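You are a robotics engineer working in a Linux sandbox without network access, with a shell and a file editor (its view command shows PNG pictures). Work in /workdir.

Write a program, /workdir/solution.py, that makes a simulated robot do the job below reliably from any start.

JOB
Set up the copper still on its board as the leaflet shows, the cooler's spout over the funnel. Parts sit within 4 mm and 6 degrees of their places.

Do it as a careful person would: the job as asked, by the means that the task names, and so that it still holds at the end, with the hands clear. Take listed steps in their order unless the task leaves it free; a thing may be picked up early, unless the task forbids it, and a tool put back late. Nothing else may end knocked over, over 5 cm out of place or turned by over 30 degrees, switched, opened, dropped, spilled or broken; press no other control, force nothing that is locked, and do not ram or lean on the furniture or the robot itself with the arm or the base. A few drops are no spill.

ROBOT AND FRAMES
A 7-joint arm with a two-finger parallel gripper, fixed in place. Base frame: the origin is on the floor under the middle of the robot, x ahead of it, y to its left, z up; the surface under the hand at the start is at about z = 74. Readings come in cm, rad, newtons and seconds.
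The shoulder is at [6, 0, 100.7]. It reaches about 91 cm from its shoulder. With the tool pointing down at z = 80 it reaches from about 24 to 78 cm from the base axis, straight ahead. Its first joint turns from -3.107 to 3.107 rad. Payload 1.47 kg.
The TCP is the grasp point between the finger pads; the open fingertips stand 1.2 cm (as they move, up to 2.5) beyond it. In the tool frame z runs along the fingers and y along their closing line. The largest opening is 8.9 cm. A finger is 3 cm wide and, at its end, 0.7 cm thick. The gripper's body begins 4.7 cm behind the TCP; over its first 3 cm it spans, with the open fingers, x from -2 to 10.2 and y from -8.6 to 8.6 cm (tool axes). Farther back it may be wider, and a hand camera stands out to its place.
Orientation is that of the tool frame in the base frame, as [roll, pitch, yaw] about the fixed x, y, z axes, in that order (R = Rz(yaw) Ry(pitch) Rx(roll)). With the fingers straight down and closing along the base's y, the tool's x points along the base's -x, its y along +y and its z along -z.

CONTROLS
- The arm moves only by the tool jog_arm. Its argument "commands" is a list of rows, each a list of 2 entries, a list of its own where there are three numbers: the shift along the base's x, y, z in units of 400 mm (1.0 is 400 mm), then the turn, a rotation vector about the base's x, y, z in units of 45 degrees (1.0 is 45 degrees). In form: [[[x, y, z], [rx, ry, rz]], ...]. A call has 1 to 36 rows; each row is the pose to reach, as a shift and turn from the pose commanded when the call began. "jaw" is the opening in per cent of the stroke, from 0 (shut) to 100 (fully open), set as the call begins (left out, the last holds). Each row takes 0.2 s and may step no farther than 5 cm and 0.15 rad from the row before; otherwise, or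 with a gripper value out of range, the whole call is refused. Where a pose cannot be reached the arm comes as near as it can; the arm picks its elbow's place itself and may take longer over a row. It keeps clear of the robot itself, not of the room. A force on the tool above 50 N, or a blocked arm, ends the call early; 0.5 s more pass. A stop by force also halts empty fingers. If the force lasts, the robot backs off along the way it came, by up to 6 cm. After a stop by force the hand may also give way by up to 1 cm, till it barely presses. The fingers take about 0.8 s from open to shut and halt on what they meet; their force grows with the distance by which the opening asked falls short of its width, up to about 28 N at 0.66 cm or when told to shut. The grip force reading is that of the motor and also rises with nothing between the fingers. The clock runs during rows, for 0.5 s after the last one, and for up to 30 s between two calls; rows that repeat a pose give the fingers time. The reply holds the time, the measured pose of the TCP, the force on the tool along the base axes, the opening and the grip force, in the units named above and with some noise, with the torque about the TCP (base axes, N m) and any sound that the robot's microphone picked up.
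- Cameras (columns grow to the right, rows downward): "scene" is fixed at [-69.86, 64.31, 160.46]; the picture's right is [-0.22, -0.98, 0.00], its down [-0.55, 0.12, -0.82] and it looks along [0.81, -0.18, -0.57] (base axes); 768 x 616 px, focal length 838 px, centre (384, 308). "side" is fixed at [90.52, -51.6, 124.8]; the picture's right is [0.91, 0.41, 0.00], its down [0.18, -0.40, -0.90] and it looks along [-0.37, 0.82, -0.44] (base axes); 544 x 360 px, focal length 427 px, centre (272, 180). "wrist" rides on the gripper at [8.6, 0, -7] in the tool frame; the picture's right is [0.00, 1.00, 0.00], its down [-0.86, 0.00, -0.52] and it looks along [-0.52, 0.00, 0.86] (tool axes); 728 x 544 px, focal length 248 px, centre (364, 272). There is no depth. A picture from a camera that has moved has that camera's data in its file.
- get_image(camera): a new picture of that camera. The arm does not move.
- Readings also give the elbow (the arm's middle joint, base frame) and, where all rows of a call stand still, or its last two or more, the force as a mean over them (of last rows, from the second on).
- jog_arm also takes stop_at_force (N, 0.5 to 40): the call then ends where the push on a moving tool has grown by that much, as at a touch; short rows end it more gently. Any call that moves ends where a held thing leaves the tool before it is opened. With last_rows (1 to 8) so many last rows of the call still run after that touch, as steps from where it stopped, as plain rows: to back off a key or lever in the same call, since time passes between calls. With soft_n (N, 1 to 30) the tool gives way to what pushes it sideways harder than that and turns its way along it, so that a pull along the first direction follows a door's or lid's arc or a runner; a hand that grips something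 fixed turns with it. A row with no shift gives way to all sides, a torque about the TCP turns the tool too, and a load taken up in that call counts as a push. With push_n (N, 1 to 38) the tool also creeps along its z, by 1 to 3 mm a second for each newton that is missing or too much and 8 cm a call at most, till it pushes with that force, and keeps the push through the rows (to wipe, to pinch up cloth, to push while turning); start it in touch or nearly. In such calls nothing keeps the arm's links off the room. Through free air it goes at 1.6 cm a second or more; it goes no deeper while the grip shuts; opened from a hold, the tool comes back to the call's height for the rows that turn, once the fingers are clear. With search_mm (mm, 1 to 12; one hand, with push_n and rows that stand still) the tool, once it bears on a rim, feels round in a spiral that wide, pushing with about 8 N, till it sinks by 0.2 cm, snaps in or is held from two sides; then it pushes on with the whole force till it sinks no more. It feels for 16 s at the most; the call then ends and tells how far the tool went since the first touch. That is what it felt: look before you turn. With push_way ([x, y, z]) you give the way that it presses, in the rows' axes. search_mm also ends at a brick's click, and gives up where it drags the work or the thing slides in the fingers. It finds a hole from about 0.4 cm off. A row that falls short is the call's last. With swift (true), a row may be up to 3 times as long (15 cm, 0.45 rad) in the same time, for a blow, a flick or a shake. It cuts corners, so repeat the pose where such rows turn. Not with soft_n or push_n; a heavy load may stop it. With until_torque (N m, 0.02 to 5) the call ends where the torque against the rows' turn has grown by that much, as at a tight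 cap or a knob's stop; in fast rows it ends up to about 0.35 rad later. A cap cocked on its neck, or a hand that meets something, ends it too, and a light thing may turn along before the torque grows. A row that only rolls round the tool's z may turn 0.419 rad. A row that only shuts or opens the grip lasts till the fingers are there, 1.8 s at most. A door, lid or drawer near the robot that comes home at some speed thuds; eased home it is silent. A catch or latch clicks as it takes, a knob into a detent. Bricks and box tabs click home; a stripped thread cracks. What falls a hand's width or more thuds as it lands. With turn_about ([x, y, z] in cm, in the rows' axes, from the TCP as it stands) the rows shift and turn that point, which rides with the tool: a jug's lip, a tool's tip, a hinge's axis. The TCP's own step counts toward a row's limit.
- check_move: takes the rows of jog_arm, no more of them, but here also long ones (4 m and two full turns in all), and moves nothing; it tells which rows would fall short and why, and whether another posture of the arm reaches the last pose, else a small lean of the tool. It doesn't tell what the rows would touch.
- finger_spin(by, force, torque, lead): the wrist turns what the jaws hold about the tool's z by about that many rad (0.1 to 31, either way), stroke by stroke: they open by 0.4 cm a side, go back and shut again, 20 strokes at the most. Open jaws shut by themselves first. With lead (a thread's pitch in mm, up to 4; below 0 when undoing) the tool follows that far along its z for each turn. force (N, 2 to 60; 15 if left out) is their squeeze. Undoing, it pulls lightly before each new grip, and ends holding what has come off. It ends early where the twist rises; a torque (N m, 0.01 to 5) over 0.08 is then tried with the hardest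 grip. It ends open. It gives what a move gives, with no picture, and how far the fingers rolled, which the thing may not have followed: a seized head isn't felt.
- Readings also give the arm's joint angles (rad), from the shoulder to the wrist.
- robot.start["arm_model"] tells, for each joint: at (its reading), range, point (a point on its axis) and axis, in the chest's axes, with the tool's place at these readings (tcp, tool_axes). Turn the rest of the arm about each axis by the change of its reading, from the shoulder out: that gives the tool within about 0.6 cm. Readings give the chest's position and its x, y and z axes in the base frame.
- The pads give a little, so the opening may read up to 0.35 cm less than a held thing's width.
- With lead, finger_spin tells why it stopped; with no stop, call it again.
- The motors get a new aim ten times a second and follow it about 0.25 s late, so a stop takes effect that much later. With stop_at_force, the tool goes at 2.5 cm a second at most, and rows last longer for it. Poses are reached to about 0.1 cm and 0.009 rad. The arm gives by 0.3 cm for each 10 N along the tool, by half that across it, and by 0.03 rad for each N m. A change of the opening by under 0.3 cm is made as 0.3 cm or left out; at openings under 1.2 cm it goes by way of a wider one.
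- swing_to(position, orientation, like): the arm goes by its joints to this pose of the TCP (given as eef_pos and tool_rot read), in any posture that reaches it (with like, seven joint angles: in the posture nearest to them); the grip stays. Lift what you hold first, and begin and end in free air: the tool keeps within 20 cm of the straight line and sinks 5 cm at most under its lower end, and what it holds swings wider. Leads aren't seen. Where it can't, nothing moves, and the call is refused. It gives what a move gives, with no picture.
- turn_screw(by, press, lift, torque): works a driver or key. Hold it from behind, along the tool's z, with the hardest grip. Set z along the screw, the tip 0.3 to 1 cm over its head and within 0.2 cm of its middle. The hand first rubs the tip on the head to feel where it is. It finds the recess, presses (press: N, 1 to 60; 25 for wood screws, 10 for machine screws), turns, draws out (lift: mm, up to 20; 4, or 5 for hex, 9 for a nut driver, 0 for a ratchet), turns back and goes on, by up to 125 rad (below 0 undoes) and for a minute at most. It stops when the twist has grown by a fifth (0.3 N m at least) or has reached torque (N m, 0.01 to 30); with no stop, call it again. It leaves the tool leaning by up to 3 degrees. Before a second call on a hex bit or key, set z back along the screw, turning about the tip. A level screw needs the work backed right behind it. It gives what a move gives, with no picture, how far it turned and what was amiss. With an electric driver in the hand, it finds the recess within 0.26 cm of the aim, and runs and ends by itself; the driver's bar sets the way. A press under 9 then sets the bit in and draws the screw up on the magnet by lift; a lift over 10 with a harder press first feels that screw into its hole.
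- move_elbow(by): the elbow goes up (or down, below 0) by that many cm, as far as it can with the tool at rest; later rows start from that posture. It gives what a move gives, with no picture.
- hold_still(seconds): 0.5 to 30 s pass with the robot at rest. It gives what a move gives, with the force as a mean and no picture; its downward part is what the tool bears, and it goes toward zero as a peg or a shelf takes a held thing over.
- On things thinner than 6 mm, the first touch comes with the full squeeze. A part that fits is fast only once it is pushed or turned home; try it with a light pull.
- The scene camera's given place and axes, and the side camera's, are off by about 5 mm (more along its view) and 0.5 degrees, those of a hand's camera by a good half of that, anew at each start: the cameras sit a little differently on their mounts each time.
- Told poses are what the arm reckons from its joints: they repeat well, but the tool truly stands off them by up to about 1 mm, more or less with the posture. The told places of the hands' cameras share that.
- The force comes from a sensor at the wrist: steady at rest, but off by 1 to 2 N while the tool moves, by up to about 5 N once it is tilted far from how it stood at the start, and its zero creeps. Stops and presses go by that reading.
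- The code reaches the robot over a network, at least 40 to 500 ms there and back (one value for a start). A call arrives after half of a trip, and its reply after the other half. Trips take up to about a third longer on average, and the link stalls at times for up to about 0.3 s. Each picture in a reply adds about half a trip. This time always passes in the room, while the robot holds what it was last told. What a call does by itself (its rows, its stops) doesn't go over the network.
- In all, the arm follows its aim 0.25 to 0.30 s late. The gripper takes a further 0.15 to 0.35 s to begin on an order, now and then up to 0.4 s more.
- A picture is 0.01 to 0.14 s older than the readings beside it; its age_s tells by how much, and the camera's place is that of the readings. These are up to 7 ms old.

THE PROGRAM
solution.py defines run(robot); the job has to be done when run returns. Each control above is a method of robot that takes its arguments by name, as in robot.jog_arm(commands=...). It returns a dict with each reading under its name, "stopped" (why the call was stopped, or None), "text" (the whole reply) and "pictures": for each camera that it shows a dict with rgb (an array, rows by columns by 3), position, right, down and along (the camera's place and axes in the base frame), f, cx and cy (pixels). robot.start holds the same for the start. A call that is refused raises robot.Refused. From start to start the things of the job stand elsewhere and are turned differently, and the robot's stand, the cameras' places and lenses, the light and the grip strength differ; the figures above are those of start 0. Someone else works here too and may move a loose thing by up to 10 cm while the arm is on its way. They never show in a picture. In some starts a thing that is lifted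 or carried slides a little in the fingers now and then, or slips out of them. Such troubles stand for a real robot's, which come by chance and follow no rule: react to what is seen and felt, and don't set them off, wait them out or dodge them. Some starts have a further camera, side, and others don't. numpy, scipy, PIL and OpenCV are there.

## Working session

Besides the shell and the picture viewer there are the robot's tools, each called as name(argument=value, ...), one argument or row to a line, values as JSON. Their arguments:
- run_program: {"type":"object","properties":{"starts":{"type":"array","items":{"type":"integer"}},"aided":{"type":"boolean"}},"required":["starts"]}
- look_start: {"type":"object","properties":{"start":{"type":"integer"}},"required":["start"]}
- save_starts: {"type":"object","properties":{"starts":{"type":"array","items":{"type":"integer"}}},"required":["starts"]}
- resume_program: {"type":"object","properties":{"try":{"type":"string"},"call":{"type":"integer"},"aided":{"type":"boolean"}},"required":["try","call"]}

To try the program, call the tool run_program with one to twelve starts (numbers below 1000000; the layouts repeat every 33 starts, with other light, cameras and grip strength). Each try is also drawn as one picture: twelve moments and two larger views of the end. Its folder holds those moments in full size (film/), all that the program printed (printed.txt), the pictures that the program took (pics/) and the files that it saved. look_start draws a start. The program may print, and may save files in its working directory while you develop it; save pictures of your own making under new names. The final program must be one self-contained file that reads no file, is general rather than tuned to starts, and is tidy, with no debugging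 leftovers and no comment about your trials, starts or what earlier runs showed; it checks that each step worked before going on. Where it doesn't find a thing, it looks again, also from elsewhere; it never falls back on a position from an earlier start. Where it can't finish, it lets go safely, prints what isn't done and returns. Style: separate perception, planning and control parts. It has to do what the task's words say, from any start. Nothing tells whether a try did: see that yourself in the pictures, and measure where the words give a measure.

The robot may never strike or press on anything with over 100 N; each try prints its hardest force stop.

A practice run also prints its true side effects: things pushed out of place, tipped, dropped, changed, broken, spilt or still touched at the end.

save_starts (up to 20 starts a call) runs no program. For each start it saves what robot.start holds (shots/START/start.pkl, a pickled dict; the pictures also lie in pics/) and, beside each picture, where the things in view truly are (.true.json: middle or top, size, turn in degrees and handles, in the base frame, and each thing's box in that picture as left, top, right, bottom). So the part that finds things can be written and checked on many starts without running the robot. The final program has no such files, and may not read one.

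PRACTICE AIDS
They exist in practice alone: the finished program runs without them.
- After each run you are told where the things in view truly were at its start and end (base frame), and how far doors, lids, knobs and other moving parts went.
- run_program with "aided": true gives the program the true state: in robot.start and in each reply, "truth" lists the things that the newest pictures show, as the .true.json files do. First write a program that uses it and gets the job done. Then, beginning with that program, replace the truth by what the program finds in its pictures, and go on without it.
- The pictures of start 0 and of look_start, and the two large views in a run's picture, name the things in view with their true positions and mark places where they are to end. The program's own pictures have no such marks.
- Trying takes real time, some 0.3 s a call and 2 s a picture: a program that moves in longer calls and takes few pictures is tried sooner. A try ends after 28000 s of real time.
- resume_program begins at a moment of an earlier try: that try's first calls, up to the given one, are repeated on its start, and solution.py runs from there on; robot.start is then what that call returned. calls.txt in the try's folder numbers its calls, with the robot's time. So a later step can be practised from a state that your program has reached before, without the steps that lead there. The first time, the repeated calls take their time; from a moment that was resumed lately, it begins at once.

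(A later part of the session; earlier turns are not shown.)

```bash
cd /workdir; cat src/g_control.py
```

```text
# ======================================================================================
# Control
# ======================================================================================

TOUCH = 4.0
ROWS_PER_CALL = 36
SEATED = 0.3
NUDGES = np.vstack([np.zeros(3), circle(0.22, 0, 6), np.zeros(3), circle(0.42, 0, 6)])
MOST_MOVES = 8
MOST_SETBACKS = 40


class Setback(Exception):
    """A move did not do what it was meant to do; `place` is where to look for the cause."""

    def __init__(self, text, place=None):
        super().__init__(text)
        self.place = place


def eased(count):
    """Shares of a way of so many steps, with shorter steps at its ends."""
    index = np.arange(count + 2)
    speeds = np.minimum(1, 0.35 * np.minimum(index + 1, count + 2 - index))
    return np.cumsum(speeds) / speeds.sum()


class Arm:
    """The robot's controls, in poses and cm."""

    def __init__(self, robot):
        self.robot, self.reading = robot, robot.start

    @property
    def twisted(self):
        """Whether the elbow or the wrist has wandered far from the usual posture."""
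        return abs(self.joints[2]) > 1.2 or abs(self.joints[4]) > 1.4

    @property
    def tool(self):
        return pose(self.reading['eef_pos'], Rotation.from_euler('xyz', self.reading['tool_rot']).as_matrix())

    @property
    def joints(self):
        return np.array(self.reading['joint angles'])

    @property
    def opening(self):
        return self.reading['opening']

    def _call(self, control, **arguments):
        try:
            self.reading = control(**arguments)
        except self.robot.Refused as refusal:
            raise Setback(f'the robot refused a move ({refusal})') from None

    def jog(self, tools, opening=None, **options):
        """Passes through the poses, one to a row; returns why it stopped early, if it did."""
        if opening is not None:
            options['jaw'] = float(np.clip(100 * opening / FULL_OPENING, 0, 100))
        for first in range(0, len(tools), ROWS_PER_CALL):
            now = self.tool
            rows = [[((tool[:3, 3] - now[:3, 3]) / 40).tolist(), (vector_of(tool[:3, :3] @ now[:3, :3].T) / (np.pi / 4)).tolist()]
                    for tool in tools[first:first + ROWS_PER_CALL]]
            self._call(self.robot.jog_arm, commands=rows, **options)
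            if self.reading['stopped']:
                return self.reading['stopped']
        return None

    def glide(self, legs, step=4.4, turn=0.13, opening=None):
        """Runs along the legs, slowing down at the ends of each."""
        calls = [[]]
        for leg in legs:
            tools = [leg.at(share) for share in eased(leg.count(step, turn))]
            if calls[-1] and len(calls[-1]) + len(tools) > ROWS_PER_CALL:
                calls.append([])
            calls[-1] += tools
        for tools in calls:
            stopped = self.jog(tools or [self.tool], opening)
            if stopped or (tools and separation(self.tool, tools[-1])[0] > 1.0):
                raise Setback(f'the arm did not get through ({stopped})')

    def move_to(self, tool, step=2.0):
        self.glide([Line(self.tool, tool)], step, 0.08)

    def try_to(self, tool, step=2.0):
        """Goes straight toward a pose, as far as the arm reaches."""
        line = Line(self.tool, tool)
        stopped = self.jog([line.at(share) for share in eased(line.count(step, 0.08))])
        if stopped:
            raise Setback(f'the arm did not get through ({stopped})')

    def feel_along(self, marks, force=TOUCH):
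        """Goes through (pose, step) marks until it touches something; tells why it stopped on the way."""
        starts = [self.tool] + [tool for tool, _ in marks]
        tools = [row for start, (end, step) in zip(starts, marks) for row in Line(start, end).sampled(step, 0.03)[1:]]
        return self.jog(tools, stop_at_force=force)

    def swing_to(self, tool):
        """Goes to a pose in free air with the elbow up and the wrist untwisted."""
        angles = Rotation.from_matrix(tool[:3, :3]).as_euler('xyz')
        self._call(self.robot.swing_to, position=tool[:3, 3].tolist(), orientation=angles.tolist(),
                   like=usual_joints(tool[None])[0][0].tolist())

    def set_opening(self, opening):
        self.jog([self.tool], opening)

    def photo(self, mount):
        return Picture(self.robot.get_image(camera='wrist')['pictures']['wrist'], mount, self.tool, self.opening)


class Lookout:
    """Takes the hand's camera to where it sees the things."""

    def __init__(self, arm, watch):
        self.arm, self.watch = arm, watch
        self.bearing = to_polar(arm.tool)[0]

    def photo(self):
        return self.arm.photo(self.watch.mount)

    def go_to(self, view):
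        """Goes to a polar pose, or a free one above it; tells whether there was a way."""
        legs = plan_view(self.watch.things, view, self.arm.tool, self.arm.joints, self.arm.opening)
        if legs is not None:
            self.arm.glide(legs)
        return legs is not None

    def photos_from(self, views):
        pictures = []
        for view in views:
            if self.arm.twisted:
                self.untwist()
            if self.go_to(view):
                pictures.append(self.photo())
        return pictures

    def untwist(self, things=None, load=None):
        """Brings the arm into its usual posture, high over everything."""
        arm = self.arm
        high = np.array([to_polar(arm.tool)[0], 42, BENCH + 46 + 8 * (load is not None), 0, 0, -0.3 * (load is None)])
        legs = plan_view(things or self.watch.things, high, arm.tool, arm.joints, arm.opening, load)
        if legs is not None:
            arm.glide(legs)
        else:
            now = to_polar(arm.tool)
            arm.feel_along([(from_polar([now[0], min(now[1], 58), max(now[2] + 1, high[2]), *now[3:]]), 0.5)], 2 * TOUCH)
        if arm.tool[2, 3] < high[2] - 14:
            raise Setback('the arm cannot rise')
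        arm.swing_to(from_polar(high))

    def survey(self):
        """Finds all the things at the start."""
        arm, watch = self.arm, self.watch
        arm.move_to(shifted(arm.tool, UP * max(0, BENCH + 33 - arm.tool[2, 3])), 4.0)
        arm.swing_to(from_polar([self.bearing, 48, BENCH + 33, 0, 0, -0.5]))
        self.bearing = watch.board_bearing(arm.robot.start['pictures']['scene'])
        pictures = self.photos_from(survey_views(self.bearing, 1 if to_polar(arm.tool)[0] < self.bearing else -1))
        watch.find_all(pictures, self.middle)
        if 'board' in watch.things:
            self.bearing = heading(watch.things['board'][:3, 3] - SHOULDER)
        self._find_missing(pictures, self.middle, 66, 2)
        if self.wanted:
            self._find_missing(pictures + self.photos_from(other_views(self.bearing)), self.middle, 66, 4)

    @property
    def middle(self):
        return from_polar([self.bearing, 55, BENCH, 0, 0, 0])[:3, 3]

    @property
    def wanted(self):
        return [name for name in self.watch.missing if name == 'board' or name in STEP_OF]

    def _find_missing(self, pictures, middle, reach, ways):
        """Seeks what is missing in the pictures, and takes a closer look at what they show only faintly."""
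        watch = self.watch
        for _ in range(2):
            if watch.missing:
                watch.find(watch.missing, pictures, middle, reach, ways)
            faint = [name for name in watch.things if name in STEP_OF and watch.certainty[name] < SURE]
            for name in faint:
                pictures += self._look_closely(name, ways)
            if not set(faint) & set(self.wanted):
                return

    def _look_closely(self, name, ways):
        watch = self.watch
        place = apply(watch.things[name], SHAPES[name].middle)
        pictures = self.photos_from(views_of(place, 11 + SHAPES[name].size))
        if pictures:
            watch.find([name], pictures, place, 2 * SHAPES[name].size + 4, ways)
        watch.certainty[name] = SURE
        return pictures

    def search(self, place):
        """Checks the things round a place and seeks what is lost, there and then everywhere."""
        watch, pictures = self.watch, []
        for views, middle, reach in ((views_of(np.r_[place[:2], BENCH], 24), place, 26),
                                     (survey_views(self.bearing, 1), self.middle, 66), (other_views(self.bearing), self.middle, 66)):
            pictures += self.photos_from(views)
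            watch.forget(*watch.gone(pictures, watch.things))
            if pictures:
                self._find_missing(pictures, middle, reach, 4)
            if not self.wanted:
                return

    def expect(self, picture, names):
        """Raises a setback if the picture shows that any of these things has gone from its place."""
        gone = self.watch.gone([picture], names)
        if gone:
            place = self.watch.things[gone[0]][:3, 3]
            self.watch.forget(*gone)
            raise Setback(f'not where it was: the {", the ".join(gone)}', place)

    def check_placed(self, step, seat):
        """Sees how a part sits that has just been let go, from other sides too if there is doubt."""
        watch, part = self.watch, step.part
        pictures = [self.photo()]
        watch.note(part, watch.at_seat(part, seat, pictures))
        if watch.certainty[part] < LIKELY + 0.05 or misfit(step, watch.things) > 0.7 or part == 'bucket':
            pictures += self.photos_from(views_of(apply(seat, SHAPES[part].middle), 11 + SHAPES[part].size))
            watch.note(part, watch.at_seat(part, seat, pictures))
        if watch.certainty[part] < GONE:
            watch.forget(part)
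            raise Setback(f'the {part} did not stay where it was put', seat[:3, 3])
        if watch.certainty[part] < LIKELY + 0.05:
            watch.dim.add(part)
        watch.certainty[part] = SURE
        if step.spot is None:
            watch.placed.add(part)


class Mover:
    """Takes a part, carries it and sets it down."""

    def __init__(self, arm, lookout):
        self.arm, self.lookout, self.watch = arm, lookout, lookout.watch
        self.transfer, self.grasp, self.grip_opening = None, None, 0.0

    @property
    def others(self):
        return without(self.watch.things, self.transfer.step.part)

    @property
    def holding(self):
        return self.transfer is not None and self.arm.opening > 0.25

    def move(self, transfer):
        if self._approach(transfer):
            self._take(transfer)
            self._deliver()

    def _approach(self, transfer):
        """Goes up to the part and looks at it; tells whether the plan still fits."""
        watch, part = self.watch, transfer.step.part
        self.arm.glide(transfer.route, opening=transfer.opening)
        picture, before = self.lookout.photo(), watch.things[part]
        sighting = watch.follow(part, [picture])
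        distance, angle = separation(sighting.frame @ transfer.grasp, transfer.pick)
        if sighting.score < LIKELY - 0.05 or (has_yaw(part) and distance > 0.5):
            watch.forget(part)
            raise Setback(f'the {part} is not where it was', before[:3, 3])
        watch.things[part] = sighting.frame
        self.lookout.expect(picture, watch.neighbours(part))
        transfer.pick = sighting.frame @ transfer.grasp
        return distance < 0.5 and angle < 0.15

    def _take(self, transfer):
        arm, step, pick = self.arm, transfer.step, transfer.pick
        frame, lift, grip = self.watch.things[step.part], lift_of(step, self.watch.things), step.grip
        arm.feel_along([(backed_off(pick, 4.5), 0.5), (backed_off(pick, 0.6), 0.5), (backed_off(pick, -grip.deeper), 0.2)])
        reached = (arm.tool[:3, 3] - pick[:3, 3]) @ pick[:3, 2] > -0.3
        if reached:
            if grip.deeper:
                arm.move_to(shifted(arm.tool, 0.08 * UP))
            transfer.regrasp(inverse(frame) @ arm.tool)
            arm.set_opening(0)
        if not reached or abs(arm.opening - grip.width + 0.1) > min(0.6, 0.5 * grip.width):
            arm.set_opening(transfer.opening)
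            arm.move_to(backed_off(pick, STAND_OFF))
            self.watch.forget(step.part)
            raise Setback(f'the fingers missed the {step.part}', frame[:3, 3])
        self.transfer, self.grasp, self.grip_opening = transfer, transfer.grasp, arm.opening
        self.watch.placed.discard(step.part)
        arm.move_to(shifted(arm.tool, lift * UP), 1.0)

    def _check_hold(self):
        change, self.grip_opening = abs(self.arm.opening - self.grip_opening), self.arm.opening
        if not self.holding or change > 0.5:
            raise Setback(f'the {self.transfer.step.part} has slipped')

    def _deliver(self):
        arm, transfer = self.arm, self.transfer
        step = transfer.step
        self._check_hold()
        way = plan_route(self.others, arm.tool, shifted(transfer.place, step.rise * UP), arm.joints, arm.opening,
                         load_points(step.part, transfer.grasp))
        if way is None:
            raise Setback(f'there is no free way for the {step.part}')
        arm.glide(way[0], 3.2, 0.11)
        self._line_up()
        self._lower()
        seat = shifted(transfer.goal, (arm.tool - transfer.place)[:3, 3] * [1, 1, 0])
        self.watch.things[step.part] = seat
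        self._let_go()
        self.lookout.check_placed(step, seat)

    def _line_up(self):
        """Looks at the held part and its seat until it hangs right over it."""
        arm, watch, transfer = self.arm, self.watch, self.transfer
        step = transfer.step
        for _ in range(3):
            self._check_hold()
            picture = self.lookout.photo()
            spin = inverse(seat_of(step, watch.things))[:3, :3] @ transfer.goal[:3, :3]
            sighting = watch.in_hand(step, picture, self.grasp)
            if sighting.support < 0.33:
                if step.spot is None:
                    raise Setback(f'the {step.part} does not hang as it should')
                return
            watch.things[step.part] = sighting.frame
            transfer.grasp = inverse(sighting.frame) @ picture.tool
            self.lookout.expect(picture, step.bases)
            for base in step.bases:
                watch.settle(base, picture)
            transfer.place = seat_of(step, watch.things) @ pose(rotation=spin) @ transfer.grasp
            hover = shifted(transfer.place, step.rise * UP)
            distance, angle = separation(arm.tool, hover)
            if distance < 0.6 and angle < 0.06:
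                return
            arm.move_to(hover)

    def _lower(self):
        """Lowers the part till it touches; where it catches on a rim, tries again a little to the side."""
        arm, transfer = self.arm, self.transfer
        step = transfer.step
        short = self._feel_down(transfer.place)
        for nudge in NUDGES if step.spot is None or step.part == 'pipe' else []:
            if short < SEATED or (nudge.any() and short > step.entry + 0.5):
                break
            if nudge.any():
                arm.move_to(shifted(arm.tool, 0.5 * UP), 0.5)
            else:
                arm.move_to(shifted(transfer.place, step.rise * UP), 1.0)
                self._line_up()
            short = self._feel_down(shifted(transfer.place, nudge))
        if short >= SEATED and step.spot is None:
            arm.move_to(shifted(transfer.place, step.rise * UP), 1.0)
            raise Setback(f'the {step.part} does not go into its place')

    def _feel_down(self, place):
        """Goes down to a pose, and on from each touch for as long as the part sinks; returns how far short it ends."""
        arm, step = self.arm, self.transfer.step
        short = arm.tool[2, 3] - place[2, 3]
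        while True:
            marks = [(min(short, step.rise - 0.8), 0.4), (step.entry + 0.3, 0.4), (0.4, 0.15 + 0.03 * step.entry), (-0.8, 0.12)]
            arm.feel_along([(shifted(place, height * UP), pace) for height, pace in marks if height <= short], 3.0)
            self._check_hold()
            before, short = short, arm.tool[2, 3] - place[2, 3]
            if short < SEATED or short > before - 0.15:
                return short
            place = shifted(place, (arm.tool - place)[:3, 3] * [1, 1, 0])

    def _let_go(self):
        arm = self.arm
        arm.set_opening(widest_opening(self.others, arm.tool, self.transfer.step.grip))
        self.transfer = None
        arm.try_to(backed_off(arm.tool, STAND_OFF), 1.6)

    def empty_hand(self):
        """Sets down what the hand still holds; forgets where a part is that it has lost."""
        arm, watch = self.arm, self.watch
        if self.holding:
            arm.set_opening(0)
        if self.holding:
            self.grip_opening = arm.opening
            if arm.twisted:
                self.lookout.untwist(self.others, load_points(self.transfer.step.part, self.transfer.grasp))
            transfer = plan_set_down(self.transfer, self.others, watch.bench, arm.tool, arm.joints)
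            back = self.transfer.step.aside(self.transfer.pick @ inverse(self.transfer.grasp))
            self.transfer = transfer or replace(self.transfer, step=back, place=self.transfer.pick)
            self._deliver()
        elif self.transfer is not None:
            watch.forget(self.transfer.step.part)
            self.transfer = None
            arm.move_to(shifted(arm.tool, LIFT * UP))


class Job:
    """Builds the still step by step, and deals with what goes wrong on the way."""

    def __init__(self, robot):
        self.arm = Arm(robot)
        self.watch = Watch(self.arm.tool, robot.start['pictures']['wrist'])
        self.lookout = Lookout(self.arm, self.watch)
        self.mover = Mover(self.arm, self.lookout)
        self.moves = dict.fromkeys(STEP_OF, 0)
        self.placings = dict.fromkeys(STEP_OF, 0)
        self.unchecked = list(STEPS)

    def _plan(self, planner, step):
        return planner(step, self.watch.things, self.watch.bench, self.arm.tool, self.arm.joints)

    def _fetch_early(self):
        while self.unchecked:
            step = self.unchecked.pop()
            transfer = self._plan(plan_early, step) if step.part in self.watch.things else None
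            if transfer is not None:
                self.unchecked += [step] * (self.moves[step.part] < 2)
                self.moves[step.part] += 1
                self.mover.move(transfer)

    def _next_step(self):
        left = steps_left(self.watch.things, [part for part, count in self.placings.items() if count > 2])
        return left[0] if left else None

    def _work(self):
        """Does the steps that are left; returns what keeps it from going on, if anything does."""
        if 'board' not in self.watch.things:
            return 'the board cannot be found'
        self._fetch_early()
        while step := self._next_step():
            if step.part not in self.watch.things:
                self.lookout.search(self.lookout.middle)
                if step.part not in self.watch.things:
                    return f'the {step.part} cannot be found'
                continue
            if self.moves[step.part] >= MOST_MOVES:
                return f'the {step.part} cannot be put in its place'
            self.moves[step.part] += 1
            if self.arm.twisted:
                self.lookout.untwist()
            transfer = self._plan(plan_next, step)
            if transfer is None:
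                self.lookout.untwist()
                transfer = self._plan(plan_next, step)
            if transfer is None:
                self.moves[step.part] += 2
                place = self.watch.things[step.part][:3, 3]
                self.watch.forget(step.part)
                raise Setback(f'the {step.part} cannot be reached', place)
            self.mover.move(transfer)
            self.placings[step.part] += misfit(step, self.watch.things) < 2
        self._inspect()
        return None

    def _inspect(self):
        """Looks the finished still over from both ends."""
        board = self.watch.things['board']
        for along in (RECEIVER, STILL):
            for picture in self.lookout.photos_from(views_of(apply(board, [along, 0, 0]), 36)[:1]):
                self.lookout.expect(picture, [*STEP_OF, 'board'])

    def run(self):
        trouble, obstacle = None, 'too much went wrong'
        for _ in range(MOST_SETBACKS):
            try:
                if self.watch.bench is None:
                    self.lookout.survey()
                elif trouble is not None:
                    self.mover.empty_hand()
                    self.lookout.search(trouble)
                obstacle = self._work()
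                break
            except Setback as setback:
                print(f'Setback: {setback}.')
                trouble = self.arm.tool[:3, 3] if setback.place is None else setback.place
        self._finish(obstacle)

    def _finish(self, obstacle):
        try:
            self.mover.empty_hand()
            self.lookout.go_to(np.array([to_polar(self.arm.tool)[0], 36, BENCH + 44, 0, 0, -0.3]))
        except Setback as setback:
            print(f'The hand could not be taken clear: {setback}.')
        left = [step.part for step in steps_left(self.watch.things)]
        if obstacle:
            print(f'Stopped: {obstacle}.')
        print(f'Not done: {", ".join(left)}.' if left else 'The still is set up.')


def run(robot):
    Job(robot).run()
```

```bash
cd /workdir; cat src/f_plan.py
```

```text
# ======================================================================================
# Planning
# ======================================================================================

TILTS = np.radians([0, 10, -10, 20, -20, 30, -30, 38, 45, -45, 52, 60, -60, 68, -68, 78,
                    -78, 90, -90, 105, -105, 120, -120, 135, -135, 150, -150, 165, 180])
MOST_SLANT = np.radians(80)
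STAND_OFF = 7.0
LIFT = 3.0
ROUTE_MARGIN = 2.5
LEAST_GAP = 0.28
FREE_HEIGHT = BENCH + 17


def gaps(things, points, horizon=3.0):
    """For each point, the distance to the bench or the nearest thing, up to `horizon`."""
    flat = points.reshape(-1, 3)
    nearest = np.minimum(flat[:, 2] - BENCH, horizon)
    low, high = flat.min(0) - horizon, flat.max(0) + horizon
    for name, frame in things.items():
        shape = SHAPES[name]
        middle = apply(frame, shape.middle)
        if np.linalg.norm(middle - np.clip(middle, low, high)) < shape.size:
            near = np.flatnonzero(((flat - middle) ** 2).sum(1) < (shape.size + horizon) ** 2)
            nearest[near] = np.minimum(nearest[near], shape.distance(apply(inverse(frame), flat[near])))
    return nearest.reshape(points.shape[:-1])


def finger_gap(things, tools, opening):
    return gaps(things, apply_each(tools, finger_points(opening, links=False)), 1.2).min(-1)


def robot_gap(things, tools, joints, opening, load=None):
    """For each pose, how far the hand, the arm and the load (points in the tool frame) are from everything."""
    points = finger_points(opening) if load is None else np.vstack([finger_points(opening), load])
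    spheres, radii = arm_spheres(joints)
    return np.min([gaps(things, apply_each(tools, points)).min(1),
                   gaps(things, apply_each(tools, BODY_POINTS), 3.4).min(1) - 0.3,
                   (gaps(things, spheres, 11.0) - radii).min(1)], axis=0)


def backed_off(tools, by):
    return shifted(tools, -by * tools[..., :3, 2])


def separation(a, b):
    """The distance and the angle between two poses."""
    return np.linalg.norm(a[:3, 3] - b[:3, 3]), np.linalg.norm(vector_of(b[:3, :3] @ a[:3, :3].T))


class Line:
    """A straight move of the tool."""

    def __init__(self, start, end):
        self.start, self.end = start, end

    def at(self, share):
        turn = vector_of(self.end[:3, :3] @ self.start[:3, :3].T)
        return pose(self.start[:3, 3] * (1 - share) + self.end[:3, 3] * share, rot_of(turn * share) @ self.start[:3, :3])

    def count(self, step, turn):
        """How many steps of at most this length and this turn the move takes."""
        marks = [self.at(share) for share in np.linspace(0, 1, 7)]
        parts = np.array([separation(a, b) for a, b in zip(marks, marks[1:])])
        return max(1, int(np.ceil(6 * (parts / [step, turn]).max())))

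    def sampled(self, step=2.0, turn=0.12):
        return np.array([self.at(share) for share in np.linspace(0, 1, self.count(step, turn) + 1)])


class Sweep(Line):
    """A move that goes round the shoulder and keeps an upright load upright."""

    def __init__(self, start, end):
        super().__init__(start, end)
        self.first, self.last = to_polar(start), to_polar(end)

    def at(self, share):
        return from_polar(self.first * (1 - share) + self.last * share)


def plan_line(things, start, end, joints, opening, least=LEAST_GAP / 2):
    """The joint angles at the end of a straight move, or None if the move is not free."""
    tools = Line(start, end).sampled(1.2)
    track = joints_along(tools, joints)
    if track is None or robot_gap(things, tools, track, opening).min() < least:
        return None
    return track[-1]


def route_options(start, end, lowest):
    """Ways from one pose to another, the shortest first: up, across and down."""
    first, last = to_polar(start), to_polar(end)
    options = []
    for height in np.arange(max(min(first[2], last[2]), lowest), 126, 3.0):
        for reach in (95, 76, 66, 56, 46):
            if reach < 95 and reach > max(first[1], last[1]):
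                continue
            vias = [np.r_[p[0], np.clip(p[1], 30 if reach < 95 else 0, reach), max(p[2], height), p[3:]] for p in (first, last)]
            marks = [start, from_polar(vias[0]), from_polar(vias[1]), end]
            length = sum(separation(a, b)[0] for a, b in zip(marks, marks[1:]))
            options.append((length + 0.2 * height, marks))
    for _, marks in sorted(options, key=lambda option: option[0]):
        yield [Sweep(a, b) for a, b in zip(marks, marks[1:]) if max(separation(a, b)) > 0.01]


def plan_route(things, start, end, joints, opening, load=None, lowest=0.0):
    """Free sweeps between two poses and the joint angles after them, or None."""
    ends = np.array([start, end])
    hand = np.vstack([finger_points(opening), BODY_POINTS] + ([] if load is None else [load]))
    end_gaps = robot_gap(things, ends, np.array([joints, usual_joints(ends[1:])[0][0]]), opening, load)
    if max(separation(start, end)) <= 0.01:
        return [], joints
    for legs in route_options(start, end, lowest):
        tools = np.vstack([leg.sampled() for leg in legs])
        away = np.linalg.norm(tools[:, None, :2, 3] - ends[:, :2, 3], axis=2)
        needed = np.minimum((end_gaps - 0.4 * np.abs(end_gaps) + 0.25 * away).min(1), ROUTE_MARGIN)
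        if (gaps(things, apply_each(tools, hand)).min(1) < needed).any():
            continue
        track = joints_along(tools, joints)
        if track is not None and (robot_gap(things, tools, track, opening, load) >= needed).all():
            return legs, track[-1]
    return None


def open_width(grip, spare):
    return min(grip.width + 2 * spare, FULL_OPENING)


def attitudes(grip, ends, turns):
    """The tool's possible orientations on a part that goes between two poses, each with a cost, the best first."""
    downs = [-(frame @ turns)[:, 2, :3] for frame in ends]
    found = []
    for tilt in TILTS:
        for roll in grip.rolls:
            for flip in (0, np.pi) if grip.fold < SPINS or grip.pinch else (0,):
                rotation = rot_of(np.multiply(grip.roll_axis, roll)) @ rot_y(-tilt) @ DOWN @ rot_z(flip)
                slants = [np.arccos(np.clip((down @ rot_z(grip.phase) @ rotation[:, 2]).max(), -1, 1)) for down in downs]
                cost = abs(tilt) * (2.2 if grip.pinch else 1.2) + max(0.0, -rotation[2, 0]) + 1.5 * abs(roll - grip.rolls[0])
                if max(slants) < MOST_SLANT:
                    found.append((0.8 * np.hypot(*slants) if any(map(is_tipped, ends)) else cost, rotation))
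    return sorted(found, key=lambda attitude: attitude[0])


def grasps_at(step, rotation):
    """The tool poses on a part that have this orientation, with a cost for a poor hold, the best first."""
    grip, tip = step.grip, fingertip(step.grip.width)
    band = np.linspace(*grip.band, 16)
    spots = grid([0] if grip.pinch or grip.spins == 1 else steps(1.0, 0.5), np.arange(0.1, 2.3, 0.15))
    grasps = poses(band.mean(0) - np.c_[spots[:, 0], 0 * spots[:, 0], tip - spots[:, 1]] @ rotation.T, rotation)
    sinks = np.arange(0, 2.01, 0.1)
    local = ((band - sinks[:, None, None] * UP)[None] - grasps[:, None, None, :3, 3]) @ rotation
    borne = (np.abs(local[..., 0]) < PAD_HALF_WIDTH - 0.1) & (local[..., 2] < tip - 0.1) & (local[..., 2] > tip - 3.0)
    length = borne[:, 0].mean(1) * np.linalg.norm(band[-1] - band[0])
    depth = borne.any(2).mean(1)
    cost = 1.5 * np.maximum(0, 1 - length / 1.2) + 1.5 * (1 - depth) + 0.15 * np.abs(spots[:, 0]) + 0.02 * spots[:, 1]
    free = length > 0.3
    fingers = finger_points(grip.width)
    hand = np.vstack([fingers + np.sign(fingers) * [0, 0.6 if grip.pinch else 0.2, 0],
                      finger_points(open_width(grip, 0.9)), BODY_POINTS])
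    grasps = pose(rotation=rot_z(grip.phase)) @ grasps
    free &= SHAPES[step.part].distance(apply_each(grasps, hand)).min(1) > 0.13
    order = [index for index in np.argsort(cost) if free[index]]
    return grasps[order], cost[order]


def posture_costs(things, tools, rise, opening):
    """For each tool pose: how awkward it is to get there, to rise and to back off; infinite where it cannot."""
    marks = np.vstack([tools, backed_off(tools, STAND_OFF), shifted(tools, rise * UP)])
    joints, reached = usual_joints(marks)
    cost = (0.12 * np.abs(joints[:, 6]) + 0.25 * np.abs(joints[:, 4]) + 0.6 * np.maximum(0, np.abs(joints[:, 6]) - 2.0)
            + 2.0 * np.maximum(0, 0.85 - joints[:, 3]) + 2.0 * np.maximum(0, joints[:, 3] - 2.9))
    reached &= np.abs([to_polar(tool)[3] for tool in marks]) < 2.9
    spheres, radii = arm_spheres(joints)
    gap = np.minimum(gaps(things, apply_each(marks, BODY_POINTS)).min(1) - 0.3, (gaps(things, spheres, 10.0) - radii).min(1))
    gap = np.minimum(gap, gaps(things, apply_each(marks, finger_points(opening)[-60:])).min(1) + 1.0)
    cost += 0.5 * np.maximum(0, 2.0 - gap)
    return np.where(reached & (gap > 0.3), cost, np.inf).reshape(3, -1).max(0)


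def crowding_costs(things, tools, grip):
    """A cost for fingers that come close to other things; infinite where they would touch."""
    gap = np.minimum(finger_gap(things, tools, grip.width), finger_gap(things, tools, open_width(grip, 0.5)))
    room = finger_gap(things, tools, open_width(grip, 0.9))
    return np.where(gap > LEAST_GAP, 0.25 * (2.4 - gap - room) + 2.0 * np.maximum(0, 0.45 - gap), np.inf)


@dataclass
class Transfer:
    """How a part is moved: the tool's poses where it is taken and where it is let go."""
    step: Step
    pick: np.ndarray
    place: np.ndarray
    grasp: np.ndarray
    opening: float = 0.0
    route: list = None

    @property
    def goal(self):
        return self.place @ inverse(self.grasp)

    def regrasp(self, grasp):
        self.place, self.grasp = self.goal @ grasp, grasp


def lift_of(step, things):
    """How far the part is raised straight up when it is taken."""
    home = STEP_OF[step.part]
    seated = np.linalg.norm(things[step.part][:2, 3] - apply(things['board'], home.place)[:2]) < 4
    return home.rise if seated else LIFT


def transfer_options(step, things):
    """Pairs of a way to take the part and a way to set it down, the best first."""
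    grip, others = step.grip, without(things, step.part)
    ends = ((things[step.part], lift_of(step, things)), (seat_of(step, things), step.rise))
    turns = poses(np.zeros((grip.spins, 3)), [rot_z(a) for a in 2 * np.pi * np.arange(grip.spins) / grip.spins])
    index = np.arange(grip.spins)
    matching = np.where((index[:, None] - index) * grip.fold % grip.spins == 0, 0, np.inf)
    options = []
    for base_cost, rotation in attitudes(grip, [frame for frame, _ in ends], turns):
        while options and options[0][0] < base_cost + 1.0:
            yield options.pop(0)[1]
        grasps, hold_costs = grasps_at(step, rotation)
        if not len(grasps):
            continue
        sides = []
        for frame, height in ends:
            tools = frame @ turns @ grasps[:, None]
            costs = np.tile(posture_costs(others, tools[0], height, grip.width), (len(grasps), 1))
            usable = np.isfinite(costs[0])
            if not usable.any():
                break
            costs[:, usable] += crowding_costs(others, tools[:, usable], grip)
            sides.append((tools, costs))
        else:
            (picks, pick_costs), (places, place_costs) = sides
            total = base_cost + hold_costs[:, None, None] + pick_costs[:, :, None] + place_costs[:, None] + matching
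            for _ in range(6):
                g, i, j = np.unravel_index(np.argmin(total), total.shape)
                if np.isfinite(total[g, i, j]):
                    options.append((total[g, i, j], Transfer(step, picks[g, i], places[g, j], turns[i] @ grasps[g])))
                    total[:, i] += 0.3
                    total[:, :, j] += 0.3
                    total[:, i, j] = np.inf
            options.sort(key=lambda option: option[0])
    yield from (option[1] for option in options)


def load_points(part, grasp):
    return apply(inverse(grasp), SHAPES[part].skin(1.3)[0])


def widest_opening(things, tool, grip):
    """As wide an opening as the things around the fingers leave room for."""
    tools = np.array([backed_off(tool, by) for by in (0, 1.5, 3)])
    widths = [open_width(grip, spare) for spare in ((0.45,) if grip.deeper else (1.2, 0.9, 0.7, 0.5))]
    room = [min(finger_gap(things, tools, width).min(), 0.6) for width in widths]
    return next(width for width, gap in zip(widths, room) if gap >= max(room) - 0.1)


def can_set_down(transfer, things, tool, joints):
    """Whether the held part can be carried from this pose to its place, and let go there."""
    step = transfer.step
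    hover = shifted(transfer.place, step.rise * UP)
    way = plan_route(things, tool, hover, joints, step.grip.width, load_points(step.part, transfer.grasp))
    at = way if way is None else plan_line(things, hover, transfer.place, way[1], step.grip.width)
    clear = backed_off(transfer.place, STAND_OFF)
    return at is not None and plan_line(things, transfer.place, clear, at, open_width(step.grip, 0.5)) is not None


def plan_transfer(step, things, tool, joints, tries=40):
    """The best transfer of which every move is free, or None."""
    others = without(things, step.part)
    for transfer, _ in zip(transfer_options(step, things), range(tries)):
        transfer.opening = widest_opening(others, transfer.pick, step.grip)
        ready, lifted = backed_off(transfer.pick, STAND_OFF), shifted(transfer.pick, lift_of(step, things) * UP)
        way = plan_route(things, tool, ready, joints, transfer.opening, lowest=FREE_HEIGHT)
        if way is None:
            continue
        transfer.route, at = way
        at = plan_line(others, ready, transfer.pick, at, transfer.opening)
        at = at if at is None else plan_line(others, transfer.pick, lifted, at, step.grip.width)
        if at is not None and can_set_down(transfer, others, lifted, at):
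            return transfer
    return None


def built_before(step, things):
    """Where the things will be when it is this step's turn."""
    return {**things, **{earlier.part: things['board'] @ pose(earlier.place) for earlier in STEPS[:STEPS.index(STEP_OF[step.part])]}}


def free_spots(part, things, bench, near):
    """Poses in which a part can stand on the bench with room round it, the handiest first."""
    if part == 'pipe':
        return [things['cradle']] if 'cradle' in things else []
    places = grid(*[middle + steps(64, 2.0) for middle in SHOULDER[:2]], [BENCH + 9])
    distance = np.linalg.norm(places[:, :2] - SHOULDER[:2], axis=1)
    places = places[(distance > 32) & (distance < 62) & (depth_in(bench, places) > 0.7 * SHAPES[part].size)]
    taken = np.vstack([apply(frame, SHAPES[name].skin(2.0)[0]) for name, frame in things.items()])
    room = np.array([np.linalg.norm(taken[:, :2] - place[:2], axis=1).min() for place in places]) - SHAPES[part].size
    places, room = places[room > 1.5] * [1, 1, 0] + BENCH * UP, room[room > 1.5]
    merit = np.minimum(room, 8) - 0.1 * np.linalg.norm(places[:, :2] - near[:2], axis=1)
    return [pose(places[index]) for index in best_apart(places, merit, 3, 12)]


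def aside_poses(part, things, bench, rest):
    """Poses on free spots for a part that rests like this; if it lies, with its top not away from the robot."""
    for spot in free_spots(part, things, bench, things[part][:3, 3]):
        if is_tipped(rest):
            yaws = heading(SHOULDER - spot[:3, 3]) - heading(rest[:3, 2]) + np.array([0, 0.8, -0.8, 1.5, -1.5])
        else:
            yaws = np.arange(6 if part == 'bucket' else 1) * np.pi / 3
        for yaw in yaws:
            goal = pose(rotation=rot_z(yaw)) @ rest
            yield spot @ shifted(goal, -apply(goal, SHAPES[part].middle) * [1, 1, 0] * is_tipped(rest))


def plan_aside(step, things, bench, tool, joints, helps, rest=np.eye(4)):
    """A transfer that sets a part aside so that `helps` holds for the things afterwards, or None."""
    for goal in aside_poses(step.part, things, bench, rest):
        transfer = plan_transfer(step.aside(goal), things, tool, joints, 12)
        if transfer is not None and helps({**things, step.part: goal}):
            return transfer
    return None


def poised_over(part, things):
    """A tool pose high over a part, and its joint angles."""
    tool = from_polar([heading(things[part][:3, 3] - SHOULDER), 40, BENCH + 42, 0, 0, 0])
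    return tool, usual_joints(tool[None])[0][0]


def can_do(step, things):
    """Whether a step could be done with the things standing like this."""
    return plan_transfer(step, things, *poised_over(step.part, things), 20) is not None


def can_take(step, things):
    """Whether the fingers can get at a part at all."""
    return next(transfer_options(step.aside(things[step.part]), things), None) is not None


def plan_progress(step, things, bench, tool, joints):
    """The transfer that does a step; else one that stands the part up on a free spot, or lays it so that it can be."""
    def stand_up(holder, now, *start):
        return plan_aside(holder, now, bench, *start, lambda later: can_do(step, later))

    def in_reach(later):
        return can_do(step, later) or stand_up(step, later, *poised_over(step.part, later)) is not None

    frame = things[step.part]
    rests = [rest for rest in sorted(rests_of(step.part), key=lean_of) + [on_side(step.part)]
             if lean_of(frame) - 2.0 < lean_of(rest) < min(lean_of(frame) + 0.2, 2.6) and step.part != 'pipe']
    transfer = None
    for holder in [step] + [replace(step, grip=step.spare)] * (step.spare is not None and is_tipped(frame)):
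        if transfer is None and can_take(holder, things):
            transfer = plan_transfer(holder, things, tool, joints) or stand_up(holder, things, tool, joints)
            for rest in rests:
                transfer = transfer or plan_aside(holder, things, bench, tool, joints, in_reach, rest)
    return transfer


def plan_next(step, things, bench, tool, joints):
    """A transfer that brings a step nearer, if need be by clearing a neighbour away; or None."""
    transfer = plan_progress(step, things, bench, tool, joints)
    place = things[step.part][:3, 3]
    loose = {other.part: np.linalg.norm(things[other.part][:3, 3] - place) - SHAPES[other.part].size
             for other in steps_left(things) if other.part != step.part and other.part in things}
    near = [name for name in sorted(loose, key=loose.get) if loose[name] < 12][:4]
    for group in [[name] for name in near] + [near[:count] for count in range(2, len(near) + 1)]:
        def helps(later):
            return plan_progress(step, without(later, *group[1:]), bench, *poised_over(step.part, later)) is not None

        if transfer is None and helps(without(things, group[0])):
            transfer = plan_aside(STEP_OF[group[0]], things, bench, tool, joints, helps)
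    return transfer


def plan_early(step, things, bench, tool, joints):
    """A transfer that fetches a part now if the still, as it grows, would bar the way to it; else None."""
    def in_reach(now):
        return can_do(step, built_before(step, now))

    far = np.linalg.norm(things[step.part][:2, 3] - SHOULDER[:2]) > 60
    return plan_aside(step, things, bench, tool, joints, in_reach) if far and not in_reach(things) else None


def plan_set_down(transfer, things, bench, tool, joints):
    """A transfer that leaves the part in the hand on a free spot, or None."""
    step, grasp = transfer.step, transfer.grasp
    for spot in free_spots(step.part, things, bench, tool[:3, 3]):
        yaws = [0] if step.part == 'pipe' else steps(np.pi, np.pi / 8)
        goals = np.array([turned(spot, rot_z(yaw), spot[:3, 3]) for yaw in yaws])
        costs = posture_costs(things, goals @ grasp, LIFT, step.grip.width) + crowding_costs(things, goals @ grasp, step.grip)
        for index in np.argsort(costs)[:3]:
            option = Transfer(step.aside(goals[index]), transfer.pick, goals[index] @ grasp, grasp)
            if np.isfinite(costs[index]) and can_set_down(option, things, tool, joints):
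                return option
    return None


def survey_views(bearing, side):
    """Polar poses from which the camera sees the whole bench, round the board's bearing."""
    rows = [(-0.6, 57, 104, 0, -0.55), (0, 57, 104, 0, -0.55), (0.6, 57, 104, 0, -0.55), (0.65, 35, 102, 0, -0.4),
            (0, 33, 102, 0, -0.4), (-0.65, 35, 102, 0, -0.4), (0, 48, 97, -1.9, -0.1), (0, 48, 97, 1.9, -0.1)]
    return [np.array([bearing + side * offset, distance, height, side * twist, 0, lean]) for offset, distance, height, twist, lean in rows]


def other_views(bearing):
    """Polar poses that look at the bench from elsewhere and from nearer."""
    rows = [(offset, 34, 95, twist, -0.3) for offset, twist in ((-1.1, 0), (-0.65, 1.2), (-0.2, -1.2), (0.2, 1.2), (0.65, -1.2), (1.1, 0))]
    rows += [(offset, 62, 102, 0, -0.5) for offset in (1.0, 0.3, -0.3, -1.0)]
    return [np.array([bearing + offset, distance, height, twist, 0, lean]) for offset, distance, height, twist, lean in rows]


def views_of(place, height=19.0):
    """Polar poses that look at one place from three sides."""
    bearing, distance = heading(place - SHOULDER), np.linalg.norm(place[:2] - SHOULDER[:2])
    top = place[2] + height
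    if distance > 64:
        far = min((distance - 64) / 24, 1.0)
        return [np.array([bearing + side * 0.16, 65 + 8 * far, top + 1, -side * 0.6, 0, -0.38 - 0.22 * far]) for side in (0, 1, -1)]
    return [np.array([bearing, max(distance + 2, 31), top, twist, 0, -0.35]) for twist in (0, 1.5, -1.5)]


def plan_view(things, view, tool, joints, opening, load=None):
    """A way to a polar pose, or to the lowest free one above it; None if there is none."""
    for rise in np.arange(0, 25, 3.0):
        goal = from_polar(view + [0, 0, rise, 0, 0, 0])
        posture, reached = usual_joints(goal[None])
        if reached[0] and robot_gap(things, goal[None], posture, opening, load)[0] > 2.9:
            way = plan_route(things, tool, goal, joints, opening, load, FREE_HEIGHT)
            if way is not None:
                return way[0]
    return None
```

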